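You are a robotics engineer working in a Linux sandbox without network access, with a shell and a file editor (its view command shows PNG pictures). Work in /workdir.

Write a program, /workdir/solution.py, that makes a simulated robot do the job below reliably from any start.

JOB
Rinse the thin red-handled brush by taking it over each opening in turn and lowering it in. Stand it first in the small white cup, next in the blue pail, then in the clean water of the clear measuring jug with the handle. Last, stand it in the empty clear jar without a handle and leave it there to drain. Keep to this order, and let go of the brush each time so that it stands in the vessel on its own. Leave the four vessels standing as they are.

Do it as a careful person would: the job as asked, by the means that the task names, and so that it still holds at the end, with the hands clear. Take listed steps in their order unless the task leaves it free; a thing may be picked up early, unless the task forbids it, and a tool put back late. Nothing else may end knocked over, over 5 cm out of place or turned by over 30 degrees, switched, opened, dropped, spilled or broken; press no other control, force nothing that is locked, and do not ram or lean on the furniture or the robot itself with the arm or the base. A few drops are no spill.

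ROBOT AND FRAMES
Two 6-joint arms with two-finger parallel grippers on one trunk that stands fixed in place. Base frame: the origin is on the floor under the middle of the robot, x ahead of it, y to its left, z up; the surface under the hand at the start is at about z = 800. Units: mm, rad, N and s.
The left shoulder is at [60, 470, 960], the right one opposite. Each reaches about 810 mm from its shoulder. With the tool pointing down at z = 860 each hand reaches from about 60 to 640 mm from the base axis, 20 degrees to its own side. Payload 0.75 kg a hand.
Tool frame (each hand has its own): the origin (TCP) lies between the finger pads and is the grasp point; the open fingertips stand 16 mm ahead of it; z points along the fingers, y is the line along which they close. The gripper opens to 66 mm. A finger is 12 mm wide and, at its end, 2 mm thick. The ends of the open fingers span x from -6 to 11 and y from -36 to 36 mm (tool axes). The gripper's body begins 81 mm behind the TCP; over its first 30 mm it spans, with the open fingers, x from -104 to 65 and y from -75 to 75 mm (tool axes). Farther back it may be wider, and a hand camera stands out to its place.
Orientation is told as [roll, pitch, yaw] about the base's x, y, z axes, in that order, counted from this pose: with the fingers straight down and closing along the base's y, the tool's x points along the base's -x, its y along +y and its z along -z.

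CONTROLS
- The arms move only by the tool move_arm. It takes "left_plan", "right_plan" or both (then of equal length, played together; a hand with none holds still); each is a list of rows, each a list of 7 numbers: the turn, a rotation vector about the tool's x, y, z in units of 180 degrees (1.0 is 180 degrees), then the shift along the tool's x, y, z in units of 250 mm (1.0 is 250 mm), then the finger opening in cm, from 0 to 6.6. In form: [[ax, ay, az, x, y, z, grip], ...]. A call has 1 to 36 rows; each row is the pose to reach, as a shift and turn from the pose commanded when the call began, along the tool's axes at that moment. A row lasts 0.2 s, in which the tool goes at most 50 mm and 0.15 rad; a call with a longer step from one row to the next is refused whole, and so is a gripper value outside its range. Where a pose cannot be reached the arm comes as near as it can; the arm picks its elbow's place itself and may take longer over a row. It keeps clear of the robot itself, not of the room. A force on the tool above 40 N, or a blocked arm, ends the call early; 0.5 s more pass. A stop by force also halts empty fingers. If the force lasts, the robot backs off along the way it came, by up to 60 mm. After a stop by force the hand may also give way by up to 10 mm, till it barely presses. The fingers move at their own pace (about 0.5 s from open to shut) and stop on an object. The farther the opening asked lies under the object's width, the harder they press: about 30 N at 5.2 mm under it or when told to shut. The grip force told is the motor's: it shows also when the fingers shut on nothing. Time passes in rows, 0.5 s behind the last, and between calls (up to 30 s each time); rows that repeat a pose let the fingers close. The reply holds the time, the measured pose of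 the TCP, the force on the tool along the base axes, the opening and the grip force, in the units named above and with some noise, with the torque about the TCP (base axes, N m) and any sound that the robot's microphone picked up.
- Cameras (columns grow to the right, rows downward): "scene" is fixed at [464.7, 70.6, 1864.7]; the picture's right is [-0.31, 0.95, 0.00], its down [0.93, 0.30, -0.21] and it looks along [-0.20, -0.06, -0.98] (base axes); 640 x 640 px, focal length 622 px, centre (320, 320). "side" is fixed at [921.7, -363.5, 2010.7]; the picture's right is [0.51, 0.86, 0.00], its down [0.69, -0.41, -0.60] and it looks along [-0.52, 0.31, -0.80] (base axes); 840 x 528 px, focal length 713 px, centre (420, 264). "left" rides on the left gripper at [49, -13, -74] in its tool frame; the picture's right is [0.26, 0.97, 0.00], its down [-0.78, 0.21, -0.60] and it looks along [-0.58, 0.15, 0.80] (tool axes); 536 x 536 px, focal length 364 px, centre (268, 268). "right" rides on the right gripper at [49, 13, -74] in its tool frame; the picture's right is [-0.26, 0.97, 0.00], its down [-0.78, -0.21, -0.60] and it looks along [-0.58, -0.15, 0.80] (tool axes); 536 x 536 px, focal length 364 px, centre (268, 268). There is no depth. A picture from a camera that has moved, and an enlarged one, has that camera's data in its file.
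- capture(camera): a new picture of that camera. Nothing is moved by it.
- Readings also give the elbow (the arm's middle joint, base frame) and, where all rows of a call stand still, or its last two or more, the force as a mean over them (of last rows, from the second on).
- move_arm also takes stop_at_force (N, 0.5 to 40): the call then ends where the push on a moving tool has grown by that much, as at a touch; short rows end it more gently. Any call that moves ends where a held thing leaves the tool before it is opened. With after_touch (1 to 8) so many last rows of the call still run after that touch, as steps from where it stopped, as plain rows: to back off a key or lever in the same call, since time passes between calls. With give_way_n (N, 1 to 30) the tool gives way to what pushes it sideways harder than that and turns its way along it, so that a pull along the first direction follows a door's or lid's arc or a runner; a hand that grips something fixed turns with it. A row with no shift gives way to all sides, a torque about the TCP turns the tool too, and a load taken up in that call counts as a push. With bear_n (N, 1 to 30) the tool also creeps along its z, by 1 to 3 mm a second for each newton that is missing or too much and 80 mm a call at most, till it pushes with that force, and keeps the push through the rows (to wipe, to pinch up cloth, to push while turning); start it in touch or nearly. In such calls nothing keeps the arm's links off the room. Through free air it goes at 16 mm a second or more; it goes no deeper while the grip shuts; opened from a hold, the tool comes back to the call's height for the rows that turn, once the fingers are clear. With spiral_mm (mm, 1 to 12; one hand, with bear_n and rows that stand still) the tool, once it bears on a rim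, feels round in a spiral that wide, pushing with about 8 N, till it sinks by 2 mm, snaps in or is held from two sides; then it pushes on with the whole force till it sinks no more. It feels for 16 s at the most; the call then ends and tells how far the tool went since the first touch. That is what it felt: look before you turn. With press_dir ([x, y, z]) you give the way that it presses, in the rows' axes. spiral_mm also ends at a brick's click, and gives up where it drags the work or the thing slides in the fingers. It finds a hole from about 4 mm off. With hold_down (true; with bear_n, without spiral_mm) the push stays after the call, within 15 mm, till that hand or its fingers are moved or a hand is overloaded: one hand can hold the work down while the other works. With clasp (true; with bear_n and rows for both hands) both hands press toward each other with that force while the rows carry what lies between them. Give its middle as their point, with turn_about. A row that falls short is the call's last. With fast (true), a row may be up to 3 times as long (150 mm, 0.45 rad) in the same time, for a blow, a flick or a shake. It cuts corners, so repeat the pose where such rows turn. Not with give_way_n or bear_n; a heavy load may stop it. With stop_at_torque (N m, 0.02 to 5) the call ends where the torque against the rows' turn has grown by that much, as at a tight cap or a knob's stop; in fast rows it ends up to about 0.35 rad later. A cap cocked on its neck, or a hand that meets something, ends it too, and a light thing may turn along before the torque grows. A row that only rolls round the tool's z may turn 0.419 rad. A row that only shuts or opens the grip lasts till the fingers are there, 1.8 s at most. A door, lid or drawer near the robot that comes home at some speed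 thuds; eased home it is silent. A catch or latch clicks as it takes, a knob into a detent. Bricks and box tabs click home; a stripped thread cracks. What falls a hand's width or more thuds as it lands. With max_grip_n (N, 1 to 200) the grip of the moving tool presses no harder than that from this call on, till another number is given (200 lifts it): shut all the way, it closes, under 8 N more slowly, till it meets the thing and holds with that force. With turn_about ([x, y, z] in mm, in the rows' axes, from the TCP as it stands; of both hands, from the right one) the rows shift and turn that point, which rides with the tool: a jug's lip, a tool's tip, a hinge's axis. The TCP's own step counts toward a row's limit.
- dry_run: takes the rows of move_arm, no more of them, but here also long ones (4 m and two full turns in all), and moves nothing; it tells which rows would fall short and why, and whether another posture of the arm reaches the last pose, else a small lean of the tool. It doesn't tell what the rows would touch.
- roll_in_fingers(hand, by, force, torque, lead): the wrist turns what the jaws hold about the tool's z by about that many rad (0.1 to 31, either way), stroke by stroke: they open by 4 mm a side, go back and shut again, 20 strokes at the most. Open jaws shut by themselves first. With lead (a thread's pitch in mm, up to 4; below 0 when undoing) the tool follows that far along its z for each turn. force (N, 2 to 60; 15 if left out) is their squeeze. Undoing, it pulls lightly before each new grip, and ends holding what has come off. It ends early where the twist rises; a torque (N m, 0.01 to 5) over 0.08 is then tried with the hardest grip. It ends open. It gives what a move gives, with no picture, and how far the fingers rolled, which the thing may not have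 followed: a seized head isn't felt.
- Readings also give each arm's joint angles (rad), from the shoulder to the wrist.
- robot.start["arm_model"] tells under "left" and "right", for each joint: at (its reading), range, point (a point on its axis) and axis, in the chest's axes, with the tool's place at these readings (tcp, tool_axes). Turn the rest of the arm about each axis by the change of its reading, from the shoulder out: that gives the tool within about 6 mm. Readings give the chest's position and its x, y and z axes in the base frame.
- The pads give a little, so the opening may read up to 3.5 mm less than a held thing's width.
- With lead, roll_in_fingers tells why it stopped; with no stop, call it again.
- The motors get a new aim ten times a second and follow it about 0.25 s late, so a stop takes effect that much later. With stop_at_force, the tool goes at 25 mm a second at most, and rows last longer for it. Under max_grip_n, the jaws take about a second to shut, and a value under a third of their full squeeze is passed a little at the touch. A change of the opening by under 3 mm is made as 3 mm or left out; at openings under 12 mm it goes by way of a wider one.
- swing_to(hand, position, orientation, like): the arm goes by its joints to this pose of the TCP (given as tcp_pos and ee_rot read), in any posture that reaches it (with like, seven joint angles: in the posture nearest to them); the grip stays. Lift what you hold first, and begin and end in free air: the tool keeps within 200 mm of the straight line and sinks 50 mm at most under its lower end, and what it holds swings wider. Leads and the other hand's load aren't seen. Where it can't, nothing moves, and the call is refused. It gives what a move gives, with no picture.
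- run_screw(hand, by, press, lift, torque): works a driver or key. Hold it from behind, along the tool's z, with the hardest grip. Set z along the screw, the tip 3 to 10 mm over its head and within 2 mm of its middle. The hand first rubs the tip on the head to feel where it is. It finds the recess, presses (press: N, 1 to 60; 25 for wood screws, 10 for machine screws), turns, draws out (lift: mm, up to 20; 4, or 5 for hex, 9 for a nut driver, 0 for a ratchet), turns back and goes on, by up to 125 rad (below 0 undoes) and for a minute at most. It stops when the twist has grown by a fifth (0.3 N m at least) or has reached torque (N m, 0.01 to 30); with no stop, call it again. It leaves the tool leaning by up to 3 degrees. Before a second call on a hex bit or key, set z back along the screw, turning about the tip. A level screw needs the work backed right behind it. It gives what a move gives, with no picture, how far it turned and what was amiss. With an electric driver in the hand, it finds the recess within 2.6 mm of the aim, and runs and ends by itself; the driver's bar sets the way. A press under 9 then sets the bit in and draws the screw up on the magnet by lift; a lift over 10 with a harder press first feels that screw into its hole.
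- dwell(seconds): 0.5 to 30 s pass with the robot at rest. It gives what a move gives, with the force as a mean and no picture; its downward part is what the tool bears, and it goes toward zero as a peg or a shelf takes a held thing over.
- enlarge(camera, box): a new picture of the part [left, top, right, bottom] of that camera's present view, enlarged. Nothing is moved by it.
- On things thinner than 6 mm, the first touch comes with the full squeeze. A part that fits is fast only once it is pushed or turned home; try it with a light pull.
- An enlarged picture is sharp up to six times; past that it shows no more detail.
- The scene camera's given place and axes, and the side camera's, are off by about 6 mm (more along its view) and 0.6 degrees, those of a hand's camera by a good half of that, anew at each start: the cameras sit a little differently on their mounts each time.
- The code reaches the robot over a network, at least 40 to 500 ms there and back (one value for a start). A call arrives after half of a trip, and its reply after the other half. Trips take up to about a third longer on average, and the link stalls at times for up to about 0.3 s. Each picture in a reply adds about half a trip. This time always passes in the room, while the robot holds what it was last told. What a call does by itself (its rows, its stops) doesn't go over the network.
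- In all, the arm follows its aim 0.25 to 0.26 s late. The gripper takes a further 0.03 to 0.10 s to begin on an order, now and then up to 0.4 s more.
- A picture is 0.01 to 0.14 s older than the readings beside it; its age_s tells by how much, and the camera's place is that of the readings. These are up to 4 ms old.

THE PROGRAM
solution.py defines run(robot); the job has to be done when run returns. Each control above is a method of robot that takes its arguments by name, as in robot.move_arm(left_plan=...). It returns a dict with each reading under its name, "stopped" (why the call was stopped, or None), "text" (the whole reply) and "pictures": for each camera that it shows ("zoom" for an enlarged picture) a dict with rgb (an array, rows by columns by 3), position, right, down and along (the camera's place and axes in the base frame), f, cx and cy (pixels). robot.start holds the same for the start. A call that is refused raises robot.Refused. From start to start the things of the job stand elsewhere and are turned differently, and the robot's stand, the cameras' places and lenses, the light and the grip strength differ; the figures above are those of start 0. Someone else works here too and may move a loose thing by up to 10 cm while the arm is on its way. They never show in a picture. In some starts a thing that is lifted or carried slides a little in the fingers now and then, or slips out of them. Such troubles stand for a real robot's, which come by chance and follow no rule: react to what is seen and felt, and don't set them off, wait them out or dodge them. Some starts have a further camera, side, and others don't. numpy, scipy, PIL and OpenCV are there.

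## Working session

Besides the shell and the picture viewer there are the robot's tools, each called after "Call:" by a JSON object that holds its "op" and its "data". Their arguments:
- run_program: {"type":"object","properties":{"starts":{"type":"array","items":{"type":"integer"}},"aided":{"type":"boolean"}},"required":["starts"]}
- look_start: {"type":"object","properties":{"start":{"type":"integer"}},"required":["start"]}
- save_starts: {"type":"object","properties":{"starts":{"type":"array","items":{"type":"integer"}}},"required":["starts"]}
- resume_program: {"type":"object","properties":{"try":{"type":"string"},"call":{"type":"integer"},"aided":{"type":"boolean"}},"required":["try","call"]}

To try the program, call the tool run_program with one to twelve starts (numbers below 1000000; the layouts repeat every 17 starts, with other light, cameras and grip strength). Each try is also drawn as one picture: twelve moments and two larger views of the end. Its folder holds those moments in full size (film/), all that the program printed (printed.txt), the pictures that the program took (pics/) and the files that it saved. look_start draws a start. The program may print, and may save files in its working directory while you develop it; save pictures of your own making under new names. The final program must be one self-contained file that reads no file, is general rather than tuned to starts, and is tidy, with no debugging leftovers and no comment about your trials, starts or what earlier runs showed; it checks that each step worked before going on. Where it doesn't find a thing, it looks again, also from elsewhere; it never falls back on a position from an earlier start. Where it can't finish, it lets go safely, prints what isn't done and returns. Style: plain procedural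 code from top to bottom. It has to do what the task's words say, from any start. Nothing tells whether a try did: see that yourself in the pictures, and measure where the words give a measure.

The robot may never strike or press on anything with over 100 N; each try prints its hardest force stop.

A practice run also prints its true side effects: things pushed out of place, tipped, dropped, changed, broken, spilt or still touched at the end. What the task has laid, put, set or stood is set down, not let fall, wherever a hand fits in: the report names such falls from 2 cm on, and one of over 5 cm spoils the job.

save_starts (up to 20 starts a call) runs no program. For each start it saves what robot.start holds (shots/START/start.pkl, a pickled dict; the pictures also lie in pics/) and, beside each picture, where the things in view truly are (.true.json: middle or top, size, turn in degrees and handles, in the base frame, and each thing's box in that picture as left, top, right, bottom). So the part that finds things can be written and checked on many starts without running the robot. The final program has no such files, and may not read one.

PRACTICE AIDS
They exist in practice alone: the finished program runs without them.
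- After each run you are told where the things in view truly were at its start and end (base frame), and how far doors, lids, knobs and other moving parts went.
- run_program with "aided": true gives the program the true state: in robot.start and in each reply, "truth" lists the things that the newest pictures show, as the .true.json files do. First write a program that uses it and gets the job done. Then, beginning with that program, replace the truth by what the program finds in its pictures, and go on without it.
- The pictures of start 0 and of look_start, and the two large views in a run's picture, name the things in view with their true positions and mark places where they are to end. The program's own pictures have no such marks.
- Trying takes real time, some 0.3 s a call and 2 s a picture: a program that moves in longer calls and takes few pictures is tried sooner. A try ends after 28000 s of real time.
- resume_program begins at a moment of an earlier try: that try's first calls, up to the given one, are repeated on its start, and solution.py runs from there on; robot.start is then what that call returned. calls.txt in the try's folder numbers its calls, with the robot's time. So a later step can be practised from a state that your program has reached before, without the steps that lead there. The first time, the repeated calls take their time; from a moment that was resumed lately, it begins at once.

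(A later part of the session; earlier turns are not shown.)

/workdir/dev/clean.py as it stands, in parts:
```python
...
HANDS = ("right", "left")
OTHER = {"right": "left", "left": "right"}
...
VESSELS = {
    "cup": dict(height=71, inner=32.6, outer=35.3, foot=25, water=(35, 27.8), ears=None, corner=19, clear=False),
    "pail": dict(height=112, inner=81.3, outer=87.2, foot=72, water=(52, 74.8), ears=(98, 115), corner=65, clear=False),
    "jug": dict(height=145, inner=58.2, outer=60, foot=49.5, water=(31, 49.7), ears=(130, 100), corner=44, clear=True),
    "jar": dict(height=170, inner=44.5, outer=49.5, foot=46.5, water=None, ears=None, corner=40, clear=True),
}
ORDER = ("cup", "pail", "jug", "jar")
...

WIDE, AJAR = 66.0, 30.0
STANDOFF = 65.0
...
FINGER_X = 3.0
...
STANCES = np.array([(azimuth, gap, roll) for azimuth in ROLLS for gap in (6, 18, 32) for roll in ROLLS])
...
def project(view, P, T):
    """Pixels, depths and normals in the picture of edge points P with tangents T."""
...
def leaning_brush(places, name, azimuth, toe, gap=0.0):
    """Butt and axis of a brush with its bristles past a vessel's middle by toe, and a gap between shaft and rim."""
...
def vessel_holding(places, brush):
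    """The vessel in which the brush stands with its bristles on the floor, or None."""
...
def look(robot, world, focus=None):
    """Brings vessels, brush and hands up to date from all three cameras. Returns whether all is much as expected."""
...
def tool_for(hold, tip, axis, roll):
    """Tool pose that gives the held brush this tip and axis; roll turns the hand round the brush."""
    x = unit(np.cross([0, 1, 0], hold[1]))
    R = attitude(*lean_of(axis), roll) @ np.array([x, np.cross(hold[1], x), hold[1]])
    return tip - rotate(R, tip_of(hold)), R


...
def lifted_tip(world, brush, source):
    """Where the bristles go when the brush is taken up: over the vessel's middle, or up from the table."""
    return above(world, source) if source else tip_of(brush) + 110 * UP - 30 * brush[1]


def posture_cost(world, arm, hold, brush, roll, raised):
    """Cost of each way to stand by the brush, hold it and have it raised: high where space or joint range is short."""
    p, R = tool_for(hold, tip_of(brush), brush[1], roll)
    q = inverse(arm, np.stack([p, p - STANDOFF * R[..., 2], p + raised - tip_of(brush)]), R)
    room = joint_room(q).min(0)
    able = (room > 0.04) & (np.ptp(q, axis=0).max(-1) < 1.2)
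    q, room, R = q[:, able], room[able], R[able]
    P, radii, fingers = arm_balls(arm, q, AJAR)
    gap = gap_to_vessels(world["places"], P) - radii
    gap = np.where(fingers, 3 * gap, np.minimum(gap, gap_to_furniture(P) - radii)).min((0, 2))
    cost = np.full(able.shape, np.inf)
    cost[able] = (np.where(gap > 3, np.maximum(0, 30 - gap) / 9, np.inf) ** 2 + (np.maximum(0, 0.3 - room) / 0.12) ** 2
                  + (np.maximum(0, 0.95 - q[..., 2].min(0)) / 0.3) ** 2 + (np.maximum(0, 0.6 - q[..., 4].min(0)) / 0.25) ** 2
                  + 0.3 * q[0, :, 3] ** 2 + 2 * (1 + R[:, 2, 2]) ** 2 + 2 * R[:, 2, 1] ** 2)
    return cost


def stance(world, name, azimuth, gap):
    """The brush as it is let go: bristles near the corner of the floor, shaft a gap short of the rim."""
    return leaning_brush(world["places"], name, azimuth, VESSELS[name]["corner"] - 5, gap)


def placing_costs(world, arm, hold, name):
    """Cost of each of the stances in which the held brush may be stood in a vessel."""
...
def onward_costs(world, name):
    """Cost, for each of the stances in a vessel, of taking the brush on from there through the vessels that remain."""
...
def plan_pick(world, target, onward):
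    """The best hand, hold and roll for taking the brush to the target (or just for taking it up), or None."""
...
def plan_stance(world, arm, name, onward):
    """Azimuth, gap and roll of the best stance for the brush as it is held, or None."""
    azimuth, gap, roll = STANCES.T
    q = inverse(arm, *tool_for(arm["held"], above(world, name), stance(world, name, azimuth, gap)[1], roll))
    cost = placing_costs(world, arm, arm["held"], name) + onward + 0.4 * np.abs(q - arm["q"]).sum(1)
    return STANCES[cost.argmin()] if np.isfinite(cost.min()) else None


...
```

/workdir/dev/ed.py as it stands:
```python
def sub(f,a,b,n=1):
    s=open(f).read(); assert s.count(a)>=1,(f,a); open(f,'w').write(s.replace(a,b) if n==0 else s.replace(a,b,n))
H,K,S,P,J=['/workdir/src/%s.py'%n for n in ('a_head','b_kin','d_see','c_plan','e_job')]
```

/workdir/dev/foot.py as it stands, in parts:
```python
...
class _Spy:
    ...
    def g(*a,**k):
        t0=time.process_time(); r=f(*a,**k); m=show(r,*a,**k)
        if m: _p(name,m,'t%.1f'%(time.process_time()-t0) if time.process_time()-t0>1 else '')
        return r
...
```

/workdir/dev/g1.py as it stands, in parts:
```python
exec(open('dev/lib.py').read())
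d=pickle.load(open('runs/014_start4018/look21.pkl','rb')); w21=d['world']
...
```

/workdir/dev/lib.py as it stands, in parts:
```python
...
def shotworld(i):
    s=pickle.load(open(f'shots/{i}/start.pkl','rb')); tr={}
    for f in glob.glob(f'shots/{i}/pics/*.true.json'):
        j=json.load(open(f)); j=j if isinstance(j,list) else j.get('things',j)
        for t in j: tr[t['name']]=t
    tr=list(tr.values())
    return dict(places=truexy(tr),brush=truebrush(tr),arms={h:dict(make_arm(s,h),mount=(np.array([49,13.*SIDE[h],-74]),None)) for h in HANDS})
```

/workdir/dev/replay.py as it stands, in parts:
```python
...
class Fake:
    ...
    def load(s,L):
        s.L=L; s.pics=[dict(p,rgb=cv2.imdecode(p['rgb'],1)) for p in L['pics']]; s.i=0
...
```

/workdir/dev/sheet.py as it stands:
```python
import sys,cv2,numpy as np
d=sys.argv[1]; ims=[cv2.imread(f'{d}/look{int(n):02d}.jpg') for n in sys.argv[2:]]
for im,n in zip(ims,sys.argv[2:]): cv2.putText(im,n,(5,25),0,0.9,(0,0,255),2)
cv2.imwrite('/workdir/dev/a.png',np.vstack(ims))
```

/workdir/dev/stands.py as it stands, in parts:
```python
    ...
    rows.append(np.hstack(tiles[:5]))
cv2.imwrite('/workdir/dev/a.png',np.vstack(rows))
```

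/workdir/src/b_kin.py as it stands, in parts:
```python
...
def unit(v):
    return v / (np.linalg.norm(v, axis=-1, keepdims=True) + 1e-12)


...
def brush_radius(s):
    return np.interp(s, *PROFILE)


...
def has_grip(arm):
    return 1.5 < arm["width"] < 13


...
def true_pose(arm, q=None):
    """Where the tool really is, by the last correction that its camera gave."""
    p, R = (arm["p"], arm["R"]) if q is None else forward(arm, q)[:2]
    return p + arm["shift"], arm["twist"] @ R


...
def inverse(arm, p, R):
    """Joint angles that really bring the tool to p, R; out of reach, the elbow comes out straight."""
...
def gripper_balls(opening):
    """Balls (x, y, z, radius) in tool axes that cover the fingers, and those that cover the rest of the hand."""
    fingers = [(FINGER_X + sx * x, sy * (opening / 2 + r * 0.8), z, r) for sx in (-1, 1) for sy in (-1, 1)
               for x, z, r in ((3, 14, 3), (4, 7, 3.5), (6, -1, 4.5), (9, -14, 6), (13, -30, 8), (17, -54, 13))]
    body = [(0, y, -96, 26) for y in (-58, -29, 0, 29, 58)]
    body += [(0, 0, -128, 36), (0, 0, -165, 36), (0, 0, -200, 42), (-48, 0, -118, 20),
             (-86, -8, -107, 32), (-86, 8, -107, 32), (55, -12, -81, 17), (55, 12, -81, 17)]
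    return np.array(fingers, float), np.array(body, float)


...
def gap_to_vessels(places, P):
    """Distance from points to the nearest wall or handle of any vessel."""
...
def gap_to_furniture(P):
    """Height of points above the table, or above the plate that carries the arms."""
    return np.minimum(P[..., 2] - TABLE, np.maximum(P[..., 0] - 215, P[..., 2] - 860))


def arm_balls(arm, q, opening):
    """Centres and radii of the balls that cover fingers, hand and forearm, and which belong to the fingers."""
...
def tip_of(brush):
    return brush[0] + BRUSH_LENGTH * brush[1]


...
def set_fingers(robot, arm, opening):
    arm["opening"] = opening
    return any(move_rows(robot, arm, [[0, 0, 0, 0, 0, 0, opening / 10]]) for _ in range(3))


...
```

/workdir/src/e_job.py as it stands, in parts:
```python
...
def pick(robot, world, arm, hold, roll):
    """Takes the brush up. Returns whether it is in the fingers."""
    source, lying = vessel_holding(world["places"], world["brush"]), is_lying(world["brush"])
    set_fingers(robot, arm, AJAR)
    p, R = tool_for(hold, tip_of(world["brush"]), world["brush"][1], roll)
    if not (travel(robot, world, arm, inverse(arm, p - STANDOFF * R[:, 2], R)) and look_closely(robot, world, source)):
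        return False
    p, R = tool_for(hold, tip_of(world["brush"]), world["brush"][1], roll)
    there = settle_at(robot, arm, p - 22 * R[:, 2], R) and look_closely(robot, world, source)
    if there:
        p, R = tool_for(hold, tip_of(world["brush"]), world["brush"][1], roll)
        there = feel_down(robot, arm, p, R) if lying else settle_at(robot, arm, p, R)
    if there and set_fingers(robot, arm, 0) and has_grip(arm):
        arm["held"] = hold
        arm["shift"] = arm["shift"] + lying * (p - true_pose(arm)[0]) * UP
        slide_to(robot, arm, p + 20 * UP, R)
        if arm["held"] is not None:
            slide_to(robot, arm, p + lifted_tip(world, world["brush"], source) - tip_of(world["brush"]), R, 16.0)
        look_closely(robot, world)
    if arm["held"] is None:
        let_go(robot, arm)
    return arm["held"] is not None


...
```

```bash
cd /workdir; cat > dev/g2.py <<'E'
exec(open('dev/lib.py').read())
class Fake:
    def __init__(s,d): s.d=d; s.i=0; s.start=pickle.load(open('shots/0/start.pkl','rb'))
    def dwell(s,**k): return s.d['reply']
    def pic(s):
        p=s.d['pics'][s.i]; s.i+=1; return dict(p,rgb=cv2.imdecode(p['rgb'],1))
    def capture(s,camera): return dict(pictures={camera:s.pic()})
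    def enlarge(s,camera,box): return dict(pictures={'zoom':s.pic()})
_adj=adjust; F=[]
def adjust(v,*a):
    r=_adj(v,*a); F.append(r); return r
tiles=[]
for spec in sys.argv[1:]:
    run_,n,cam=spec.split(':'); d=pickle.load(open(f'runs/{run_}/look{int(n):02d}.pkl','rb')); w=d['world']; F.clear()
    for k in('seen','gone'): w.setdefault(k,[])
    look(Fake(d),w,d['focus']); views=[f for f in F if f['places'] is w['places']][0]['views']
    arm=min(w['arms'].values(),key=lambda a:np.linalg.norm(a['p']-w['brush'][0]))
    i=0 if cam=='s' else 1+HANDS.index(OTHER[arm['name']]); v=views[i]
    im=cv2.imdecode(d['pics'][i]['rgb'],1); im=(255*(im/255.)**.55).astype(np.uint8)
    P,r,f=arm_balls(arm,arm['q'],arm['width']); px,dep,_=project(v,P,P)
    c=project(v,(true_pose(arm)[0]-50*true_pose(arm)[1][:,2])[None],P[:1]); s=400/(110*v['f']/c[1][0]); c=c[0][0]
    im=cv2.warpAffine(im,np.array([[s,0,400-s*(c.real-.5)],[0,s,400-s*(c.imag-.5)]]),(800,800),flags=cv2.INTER_CUBIC)
    for p,dd,rr,ff in zip((px-c)*s+400+400j,dep,r,f):
        cv2.circle(im,(int(p.real),int(p.imag)),int(rr*v['f']/dd*s),(0,255,0) if ff else (255,200,0),1,cv2.LINE_AA)
    print(spec,arm['width'],'view dir in tool',unit(true_pose(arm)[0]-v['C'])@true_pose(arm)[1])
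    tiles.append(im)
while len(tiles)%2: tiles.append(0*im)
cv2.imwrite('dev/a.png',np.vstack([np.hstack(tiles[i:i+2]) for i in range(0,len(tiles),2)])[...,::-1])
E
timeout 200 python dev/g2.py 014_start4018:19:h 014_start4018:21:h 014_start4023:33:h 014_start4023:33:s
```

```text
014_start4018:19:h 30.0 view dir in tool [ 0.17 -0.96  0.21]
014_start4018:21:h 8.6 view dir in tool [ 0.12 -0.99  0.12]
014_start4023:33:h 30.0 view dir in tool [-0.16  0.95  0.28]
014_start4023:33:s 30.0 view dir in tool [0.65 0.38 0.66]
```

View /workdir/dev/a.png

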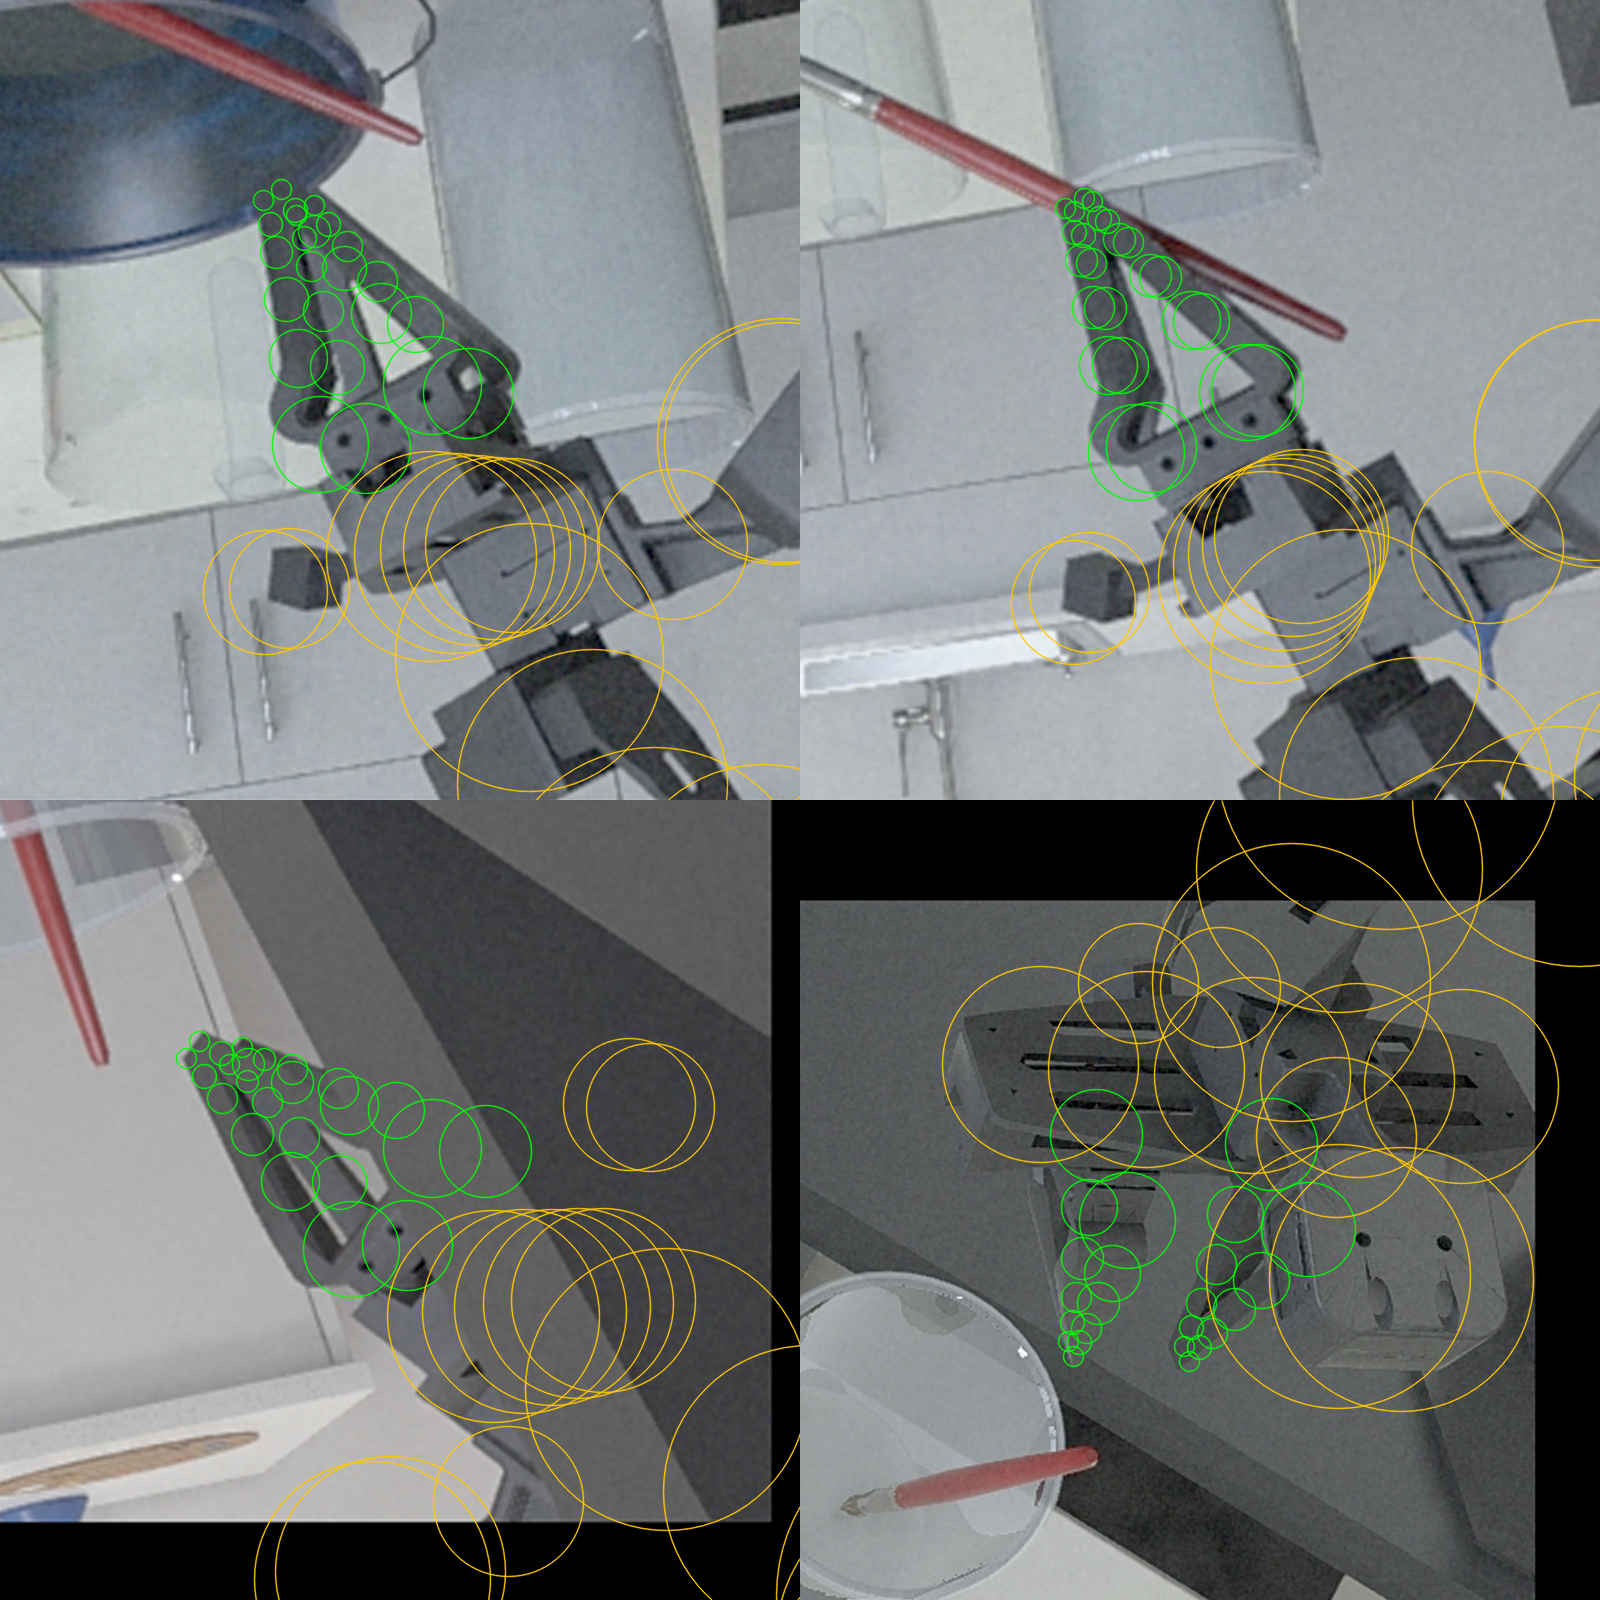

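```bash
cd /workdir; cp -r src dev/src_v4; cat > dev/held_up.py <<'E'
import re,glob,sys,numpy as np
n=0
for d in sys.argv[1:]:
    try: L=open(d+'/log.txt').read().replace('\n            ',' | ').split('\n')
    except: continue
    plan=None; sl=[]
    for l in L:
        if 'plan_pick' in l: plan=l.split('plan_pick')[1]
        if 'LOOK' in l: sl=[]; lk=l.split()[3]
        m=re.search(r'slide_to \w+ err \[(.*?)\].*F \[(.*?)\]',l)
        if m: sl.append((np.array(m[1].split(),float),np.array(m[2].split(),float)))
        if 'feel_down' in l: sl=[]
        if 'set_fingers' in l and sl:
            n+=1
            if max(np.linalg.norm(e) for e,_ in sl)>4.5 or np.linalg.norm(sl[-1][0])>3: print(d[5:],lk,plan,[(e.tolist(),f[2].item()) for e,f in sl],l.split()[5])
print(n)
E
python dev/held_up.py runs/01[0-4]*
```

```text
010_start1015 22  jug: left station 75 angle -55 roll 30  [([3.9, 1.1, 6.6], 3.0), ([4.1, 0.7, 6.2], 7.0), ([4.2, -0.0, 5.0], 11.0)] 8.4
010_start1016 57  pail: left station 55 angle 35 roll 255 t3.6 [([-17.6, -44.9, 35.9], 4.0), ([-37.2, -11.8, 12.3], -1.0), ([-23.5, -13.5, -16.3], 6.0)] 0.0
010_start1016 73  pail: right station 55 angle -55 roll 345 t1.3 [([10.0, 5.8, 0.6], 4.0), ([-1.6, -1.4, -8.5], -2.0), ([6.7, 5.4, 7.0], -1.0)] 7.2
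010_start1016 90  jug: left station 75 angle 35 roll 180 t1.4 [([-2.1, -7.0, 8.2], 4.0), ([2.7, 2.2, -2.7], 9.0), ([-0.7, 2.3, -2.5], -5.0)] 8.7
010_start1026 20  jug: left station 75 angle 35 roll 195 t1.2 [([0.6, -0.9, 12.9], 8.0), ([1.7, -1.0, 12.3], 9.0), ([1.7, -1.6, 11.3], 10.0)] 8.3
011_start2000 12  pail: right station 35 angle 15 roll 180 t1.9 [([1.0, -1.0, 1.1], 7.0), ([-0.6, 0.3, -3.2], -2.0), ([0.3, -3.3, -0.5], 1.0)] 7.3
011_start2000 20  jug: left station 55 angle 55 roll 180 t2.1 [([-1.9, 0.2, -5.5], 6.0), ([1.6, -2.0, 5.6], -8.0), ([0.6, 0.5, -1.3], 5.0)] 7.7
011_start2001 20  jug: left station 75 angle -55 roll 30 t1.0 [([2.4, 1.6, 3.7], -0.0), ([2.3, 1.2, 3.3], 6.0), ([1.3, 1.0, 2.8], 8.0)] 8.4
011_start2003 22  jug: left station 75 angle -55 roll 15 t1.7 [([-1.5, 0.6, -1.7], -1.0), ([0.8, -1.9, 4.2], -3.0), ([-0.5, -1.4, 1.8], 2.0)] 7.4
011_start2008 22  jug: left station 75 angle 35 roll 180 t1.9 [([-0.5, 3.0, -5.1], 1.0), ([-0.3, 0.3, -1.7], -5.0), ([-2.8, -2.3, 1.1], -6.0)] 8.4
012_start4000 27  jug: left station 75 angle -55 roll 30 t1.7 [([1.6, 2.0, 3.9], 4.0), ([3.3, -0.9, 1.4], 2.0), ([2.0, -0.9, 1.5], -2.0)] 8.7
013_start4011 16  pail: left station 55 angle 35 roll 255 t1.4 [([-1.3, 0.6, -4.5], 0.0), ([1.5, -0.2, 2.2], -1.0), ([0.3, 2.9, -5.8], -1.0)] 8.0
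013_start4012 24  jug: left station 55 angle 35 roll 180 t1.0 [([2.4, 1.6, 3.2], 3.0), ([3.2, 1.5, 2.7], 5.0), ([3.6, 1.2, 2.2], 2.0)] 7.8
013_start4015 24  jug: left station 55 angle 55 roll 195  [([1.7, 0.0, 4.6], 6.0), ([1.3, -0.7, 1.0], 4.0), ([1.2, -0.7, 0.9], 1.0)] 7.7
013_start4015 33  jar: left station 20 angle 55 roll 225  [([1.2, -1.2, 4.7], 1.0), ([0.8, 0.4, -0.7], 5.0)] 5.9
014_start4016 26  jug: left station 75 angle -55 roll 30 t1.5 [([2.9, 1.2, 7.0], 2.0), ([3.0, -2.3, 3.8], 3.0), ([1.8, -2.0, 3.2], 10.0)] 8.2
014_start4018 20  jug: left station 75 angle 35 roll 195 t1.1 [([0.7, -2.0, 11.3], 10.0), ([3.1, -2.8, 9.5], 16.0), ([1.4, -1.2, 8.8], 20.0)] 8.6
014_start4021 18  pail: left station 75 angle -55 roll 330  [([1.4, -0.5, 4.6], 9.0), ([1.3, -0.5, 3.7], 4.0), ([1.2, -0.6, 3.0], 14.0)] 8.4
014_start4021 26  jug: left station 75 angle -55 roll 345 t1.4 [([1.8, -0.1, 1.3], 5.0), ([1.6, 0.2, 1.7], -0.0), ([-1.9, 2.9, -3.6], 6.0)] 7.2
014_start4022 25  jug: left station 10 angle 55 roll 225 t1.2 [([1.1, -1.7, 6.2], -1.0), ([-0.5, 0.7, -0.9], 2.0)] 5.5
171
```

```bash
cd /workdir; timeout 60 python dev/sheet.py runs/014_start4022 33 40; grep -A4 "LOOK 3[23]" runs/014_start4022/log.txt | cut -c1-260
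```

```text
213 384.8 LOOK 32 True t2.9 sup [[0, 66, 82, 49], [0, 55, 68, 50], [0, 87, 22, 49]] brush [39, 27, 17] others [0, 83] strain 4 vis [492 669 399] seen pail,jug,jar
            left fix [ 1.8 -0.5  0.1  0.3 -0.1 -0.4]
            tip [523.8 208.  802.4] lean 35 in jug ERR butt [-1.9 -0.8 -3. ] tip [2.4 0.6 0.1] gauge [-1.4 -2.5] truetip [42.7 10.6  2.3]
214 391.1 slide_to True err [-0.6 -0.6 -0.1] 0.3 deg F [-0.  1.  4.] 
218 392.3 LOOK 33 False t3.4 sup [[0, 68, 77, 37], [0, 63, 83, 66], [12, 77, 19, 60]] brush [4, 31, 27] others [31, -9, 61, 28] strain 3 vis [434 655 400] seen pail,jug,jar MOVED cup [118.9 -10. ]
            left fix [ 0.3  0.  -0.2  0.1 -0.1  0.1]
            tip [522.9 207.9 802.7] lean 35 in jug ERR butt [-2.3 -0.1 -2.3] tip [1.6 0.3 0.4] gauge [-1.4 -2.4] truetip [42.7 10.6  2.3]
220 399.6 slide_to True err [-0.   0.6 -1.4] 0.5 deg F [ 2. -2. -8.] 
220 399.6 transfer =========== jar None t11.7
```

View /workdir/dev/a.png

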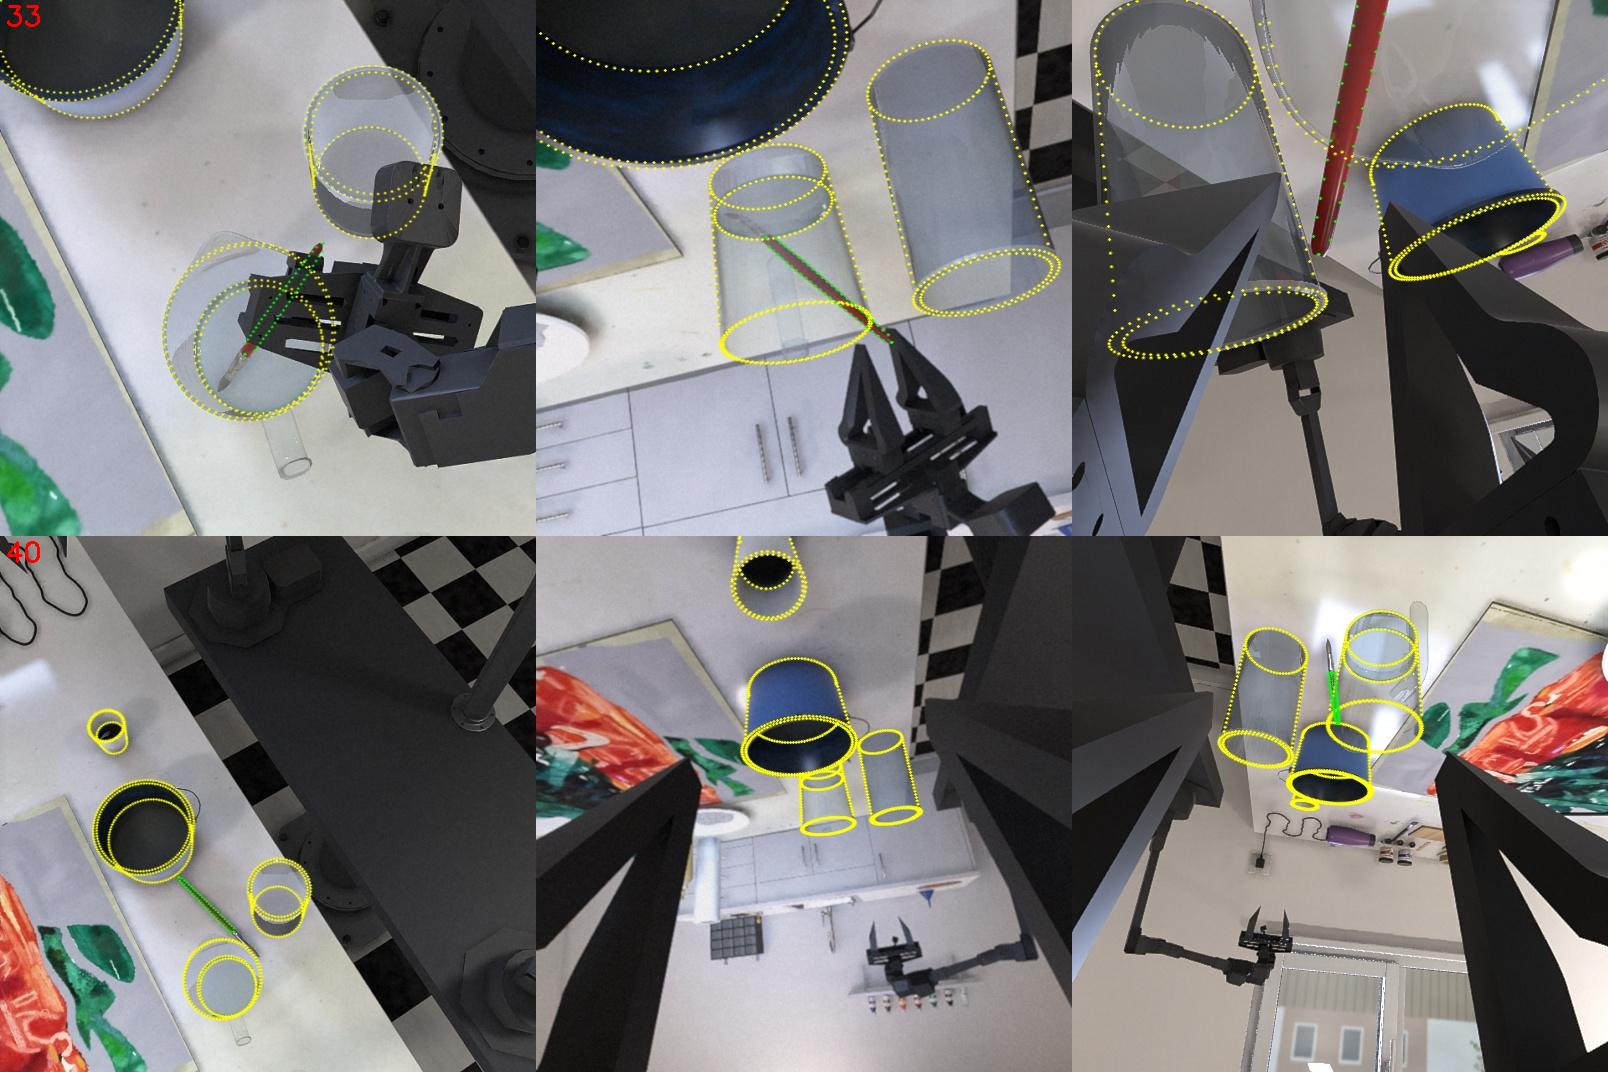

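```bash
cd /workdir; cat > dev/e1.py <<'E'
exec(open('dev/ed.py').read())
sub(K,'''    fingers = [(FINGER_X + sx * x, sy * (opening / 2 + r * 0.8), z, r) for sx in (-1, 1) for sy in (-1, 1)
               for x, z, r in ((3, 14, 3), (4, 7, 3.5), (6, -1, 4.5), (9, -14, 6), (13, -30, 8), (17, -54, 13))]
''','''    fingers = [(FINGER_X - 0.05 * back + sx * (3 + 0.27 * back), sy * (opening / 2 + 2.4 + 0.11 * back), 14 - back, 3 + 0.135 * back)
               for back in (0, 6, 13, 21, 30, 41, 54, 69) for sx in (-1, 1) for sy in (-1, 1)]
''')
sub(P,'''    P, radii, fingers = arm_balls(arm, q, AJAR)
    gap = gap_to_vessels(world["places"], P) - radii
    gap = np.where(fingers, 3 * gap, np.minimum(gap, gap_to_furniture(P) - radii)).min((0, 2))
''','''    gap = np.inf
    for postures, opening in ((q, AJAR), (q[:1], CLOSING)):
        P, radii, fingers = arm_balls(arm, postures, opening)
        gaps = gap_to_vessels(world["places"], P) - radii
        gap = np.minimum(gap, np.where(fingers, 3 * gaps, np.minimum(gaps, gap_to_furniture(P) - radii)).min((0, 2)))
''')
sub(H,'WIDE, AJAR = 66.0, 30.0','WIDE, AJAR, CLOSING = 66.0, 30.0, 13.0')
sub(J,'''    if there and set_fingers(robot, arm, 0) and has_grip(arm):
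''','''    thickness = 2 * brush_radius(-hold[0] @ hold[1])
    if there and set_fingers(robot, arm, 0) and has_grip(arm) and arm["width"] < thickness + 2:
''')
E
python dev/e1.py; timeout 200 python dev/g2.py 014_start4018:19:h 014_start4018:21:h 014_start4023:33:s 014_start4022:33:h
cat > dev/t3.py <<'E'
exec(open('dev/lib.py').read())
def gaps(world,arm,hold,b,roll):
    p,R=tool_for(hold,tip_of(b),b[1],roll); q=inverse(arm,p,R); P,r,f=arm_balls(arm,q,AJAR); g=gap_to_vessels(world['places'],P)-r
    return '[%.0f %.0f]'%(min(g[f].min(),99),min(g[~f].min(),99))
for i in map(int,sys.argv[1:]):
    world=shotworld(i)
    o=[]; t0=time.time()
    for n in ORDER:
        on=onward_costs(world,n); r=plan_pick(world,n,on)
        if r is None: o.append('NONE'); break
        arm,hold,roll=r; b=world['brush']; src=vessel_holding(world['places'],b)
        c1=posture_cost(world,arm,hold,(b[0][None],b[1][None]),np.array([roll]),lifted_tip(world,b,src))[0]
        arm['q']=inverse(arm,*tool_for(hold,lifted_tip(world,b,src),b[1],roll)); arm['held']=hold
        ch=plan_stance(world,arm,n,on)
        c2=placing_costs(world,arm,hold,n)[(STANCES==ch).all(1)][0]
        o.append('%s s%.0f a%.0f r%.0f c%.1f%s > az%.0f g%.0f r%.0f c%.1f%s'%(arm['name'][0],(np.array([3,0,7])-hold[0])@hold[1],np.degrees(np.arcsin(hold[1][0])),np.degrees(roll),c1,gaps(world,arm,hold,b,roll),*(ch*[57.3,1,57.3]),c2,gaps(world,arm,hold,stance(world,n,*ch[:2]),ch[2])))
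        arm['held']=None; world['brush']=leaning_brush(world['places'],n,ch[0],VESSELS[n]['corner'])
    print(i,' | '.join(o),'%.0fs'%(time.time()-t0),flush=True)
E
seq 0 16 | timeout 500 xargs -P2 -n9 python dev/t3.py | sort -n
```

```text
014_start4018:19:h 30.0 view dir in tool [ 0.17 -0.96  0.21]
014_start4018:21:h 8.6 view dir in tool [ 0.12 -0.99  0.12]
014_start4023:33:s 30.0 view dir in tool [0.65 0.38 0.66]
014_start4022:33:h 30.4 view dir in tool [ 0.74 -0.6  -0.31]
0 r s65 a-55 r0 c0.4[25 33] > az315 g6 r30 c0.8[53 99] | r s75 a55 r180 c0.1[40 74] > az150 g18 r150 c1.1[10 34] | l s10 a-15 r0 c2.5[6 46] > az165 g6 r15 c0.2[18 55] | l s10 a15 r180 c0.0[15 43] > az165 g18 r210 c0.7[9 91] 29s
1 r s94 a80 r180 c0.1[71 47] > az300 g6 r195 c1.3[28 45] | r s55 a35 r180 c0.0[59 99] > az210 g18 r180 c1.0[10 70] | l s75 a-55 r15 c0.1[12 36] > az255 g6 r0 c1.1[12 22] | l s10 a55 r180 c0.1[16 80] > az255 g18 r165 c0.6[11 47] 31s
2 r s94 a80 r180 c0.1[30 29] > az330 g6 r195 c1.4[28 31] | r s55 a35 r180 c0.0[59 99] > az285 g18 r180 c0.8[10 70] | r s10 a15 r180 c2.5[6 77] > az240 g6 r0 c0.9[19 52] | l s10 a55 r210 c0.2[17 46] > az255 g18 r180 c0.5[14 48] 31s
3 r s112 a-68 r0 c0.3[52 26] > az300 g6 r15 c1.0[10 65] | r s75 a55 r180 c0.1[40 90] > az180 g18 r150 c1.2[10 34] | l s10 a-15 r0 c2.6[6 16] > az210 g6 r0 c0.2[20 83] | l s10 a15 r180 c0.0[15 74] > az105 g18 r330 c0.5[10 82] 35s
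4 r s92 a68 r180 c0.1[84 66] > az330 g6 r195 c0.9[29 36] | r s55 a75 r180 c0.3[62 51] > az120 g18 r150 c1.7[10 24] | l s10 a-35 r0 c2.5[6 16] > az105 g6 r345 c0.2[18 99] | l s10 a15 r180 c0.0[15 99] > az150 g18 r30 c0.5[10 82] 28s
5 r s92 a68 r180 c0.1[64 30] > az330 g6 r195 c1.0[29 61] | r s75 a55 r180 c0.0[40 90] > az180 g18 r150 c1.2[10 34] | l s10 a-15 r0 c2.6[6 16] > az210 g6 r0 c0.2[20 73] | l s10 a15 r180 c0.0[15 53] > az90 g18 r330 c0.6[10 82] 27s
6 r s92 a-68 r0 c0.1[78 51] > az285 g6 r30 c1.1[28 69] | r s55 a-55 r15 c0.1[60 99] > az165 g32 r315 c2.8[12 37] | l s10 a-15 r0 c2.5[6 39] > az150 g6 r15 c0.2[18 59] | l s10 a-15 r0 c0.0[15 49] > az165 g18 r45 c0.9[8 92] 31s
7 r s65 a-55 r0 c0.4[15 36] > az330 g6 r30 c0.8[53 99] | r s75 a55 r180 c0.1[40 77] > az180 g18 r150 c1.2[10 34] | l s10 a-15 r0 c2.6[6 16] > az210 g6 r0 c0.2[20 97] | l s10 a15 r180 c0.0[15 80] > az105 g18 r330 c0.5[10 82] 40s
8 r s114 a80 r180 c0.0[36 32] > az330 g6 r180 c1.3[11 38] | r s75 a55 r180 c0.1[40 90] > az180 g18 r150 c1.2[10 34] | l s10 a-15 r0 c2.6[6 16] > az210 g6 r0 c0.2[20 62] | l s10 a15 r180 c0.0[15 47] > az165 g18 r225 c0.9[8 87] 42s
9 r s114 a80 r180 c0.8[15 22] > az330 g6 r180 c1.2[11 38] | r s55 a55 r180 c0.1[60 99] > az180 g32 r135 c2.9[11 36] | l s75 a-55 r15 c0.1[12 36] > az240 g6 r0 c1.1[12 22] | l s10 a35 r195 c0.0[15 80] > az210 g18 r210 c0.4[10 70] 32s
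10 r s114 a80 r180 c0.2[28 26] > az315 g6 r180 c1.3[11 38] | r s75 a55 r180 c0.1[40 90] > az150 g6 r165 c0.3[10 41] | l s10 a-15 r0 c2.4[6 45] > az180 g6 r0 c0.2[20 57] | l s10 a15 r180 c0.0[15 49] > az150 g18 r225 c0.9[8 87] 24s
11 r s94 a80 r180 c0.1[71 47] > az315 g6 r195 c1.3[28 45] | r s55 a35 r195 c0.0[59 99] > az210 g18 r180 c1.0[10 70] | l s75 a-55 r15 c0.1[12 35] > az255 g6 r0 c1.1[12 22] | l s10 a55 r195 c0.1[16 63] > az255 g18 r180 c0.6[14 48] 30s
12 r s114 a80 r180 c0.1[29 28] > az330 g6 r180 c1.3[11 38] | r s55 a55 r180 c0.0[60 99] > az180 g32 r135 c2.8[11 36] | l s10 a-15 r0 c2.7[6 16] > az195 g6 r15 c0.2[18 67] | l s10 a15 r180 c0.0[15 51] > az90 g18 r345 c0.5[13 82] 24s
13 r s92 a68 r180 c0.1[31 40] > az315 g6 r210 c1.2[28 47] | r s55 a55 r195 c0.1[57 83] > az180 g32 r135 c2.9[11 36] | l s75 a-55 r15 c0.1[12 36] > az255 g6 r0 c1.1[12 22] | l s10 a55 r195 c0.1[16 68] > az270 g18 r165 c0.6[11 47] 27s
14 r s94 a80 r180 c0.1[71 47] > az345 g6 r180 c1.3[29 33] | r s75 a55 r180 c0.0[40 78] > az165 g18 r150 c1.1[10 34] | l s75 a-55 r15 c0.2[12 28] > az225 g6 r0 c1.1[12 22] | l s10 a-35 r15 c0.0[15 89] > az195 g18 r30 c0.4[10 80] 28s
15 r s112 a-68 r0 c0.6[33 23] > az315 g6 r15 c1.0[10 35] | r s55 a55 r195 c0.1[60 99] > az150 g32 r135 c2.7[11 36] | l s10 a-15 r0 c2.4[6 27] > az165 g6 r15 c0.3[18 59] | l s10 a15 r195 c0.1[15 44] > az165 g18 r225 c0.9[8 87] 25s
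16 r s92 a-68 r0 c0.1[37 37] > az180 g6 r315 c1.6[23 70] | l s55 a35 r330 c1.7[42 25] > az105 g18 r180 c1.2[10 31] | l s10 a-15 r0 c2.5[6 21] > az120 g6 r0 c0.2[20 99] | l s10 a15 r180 c0.0[15 99] > az105 g18 r30 c0.5[10 82] 34s
```

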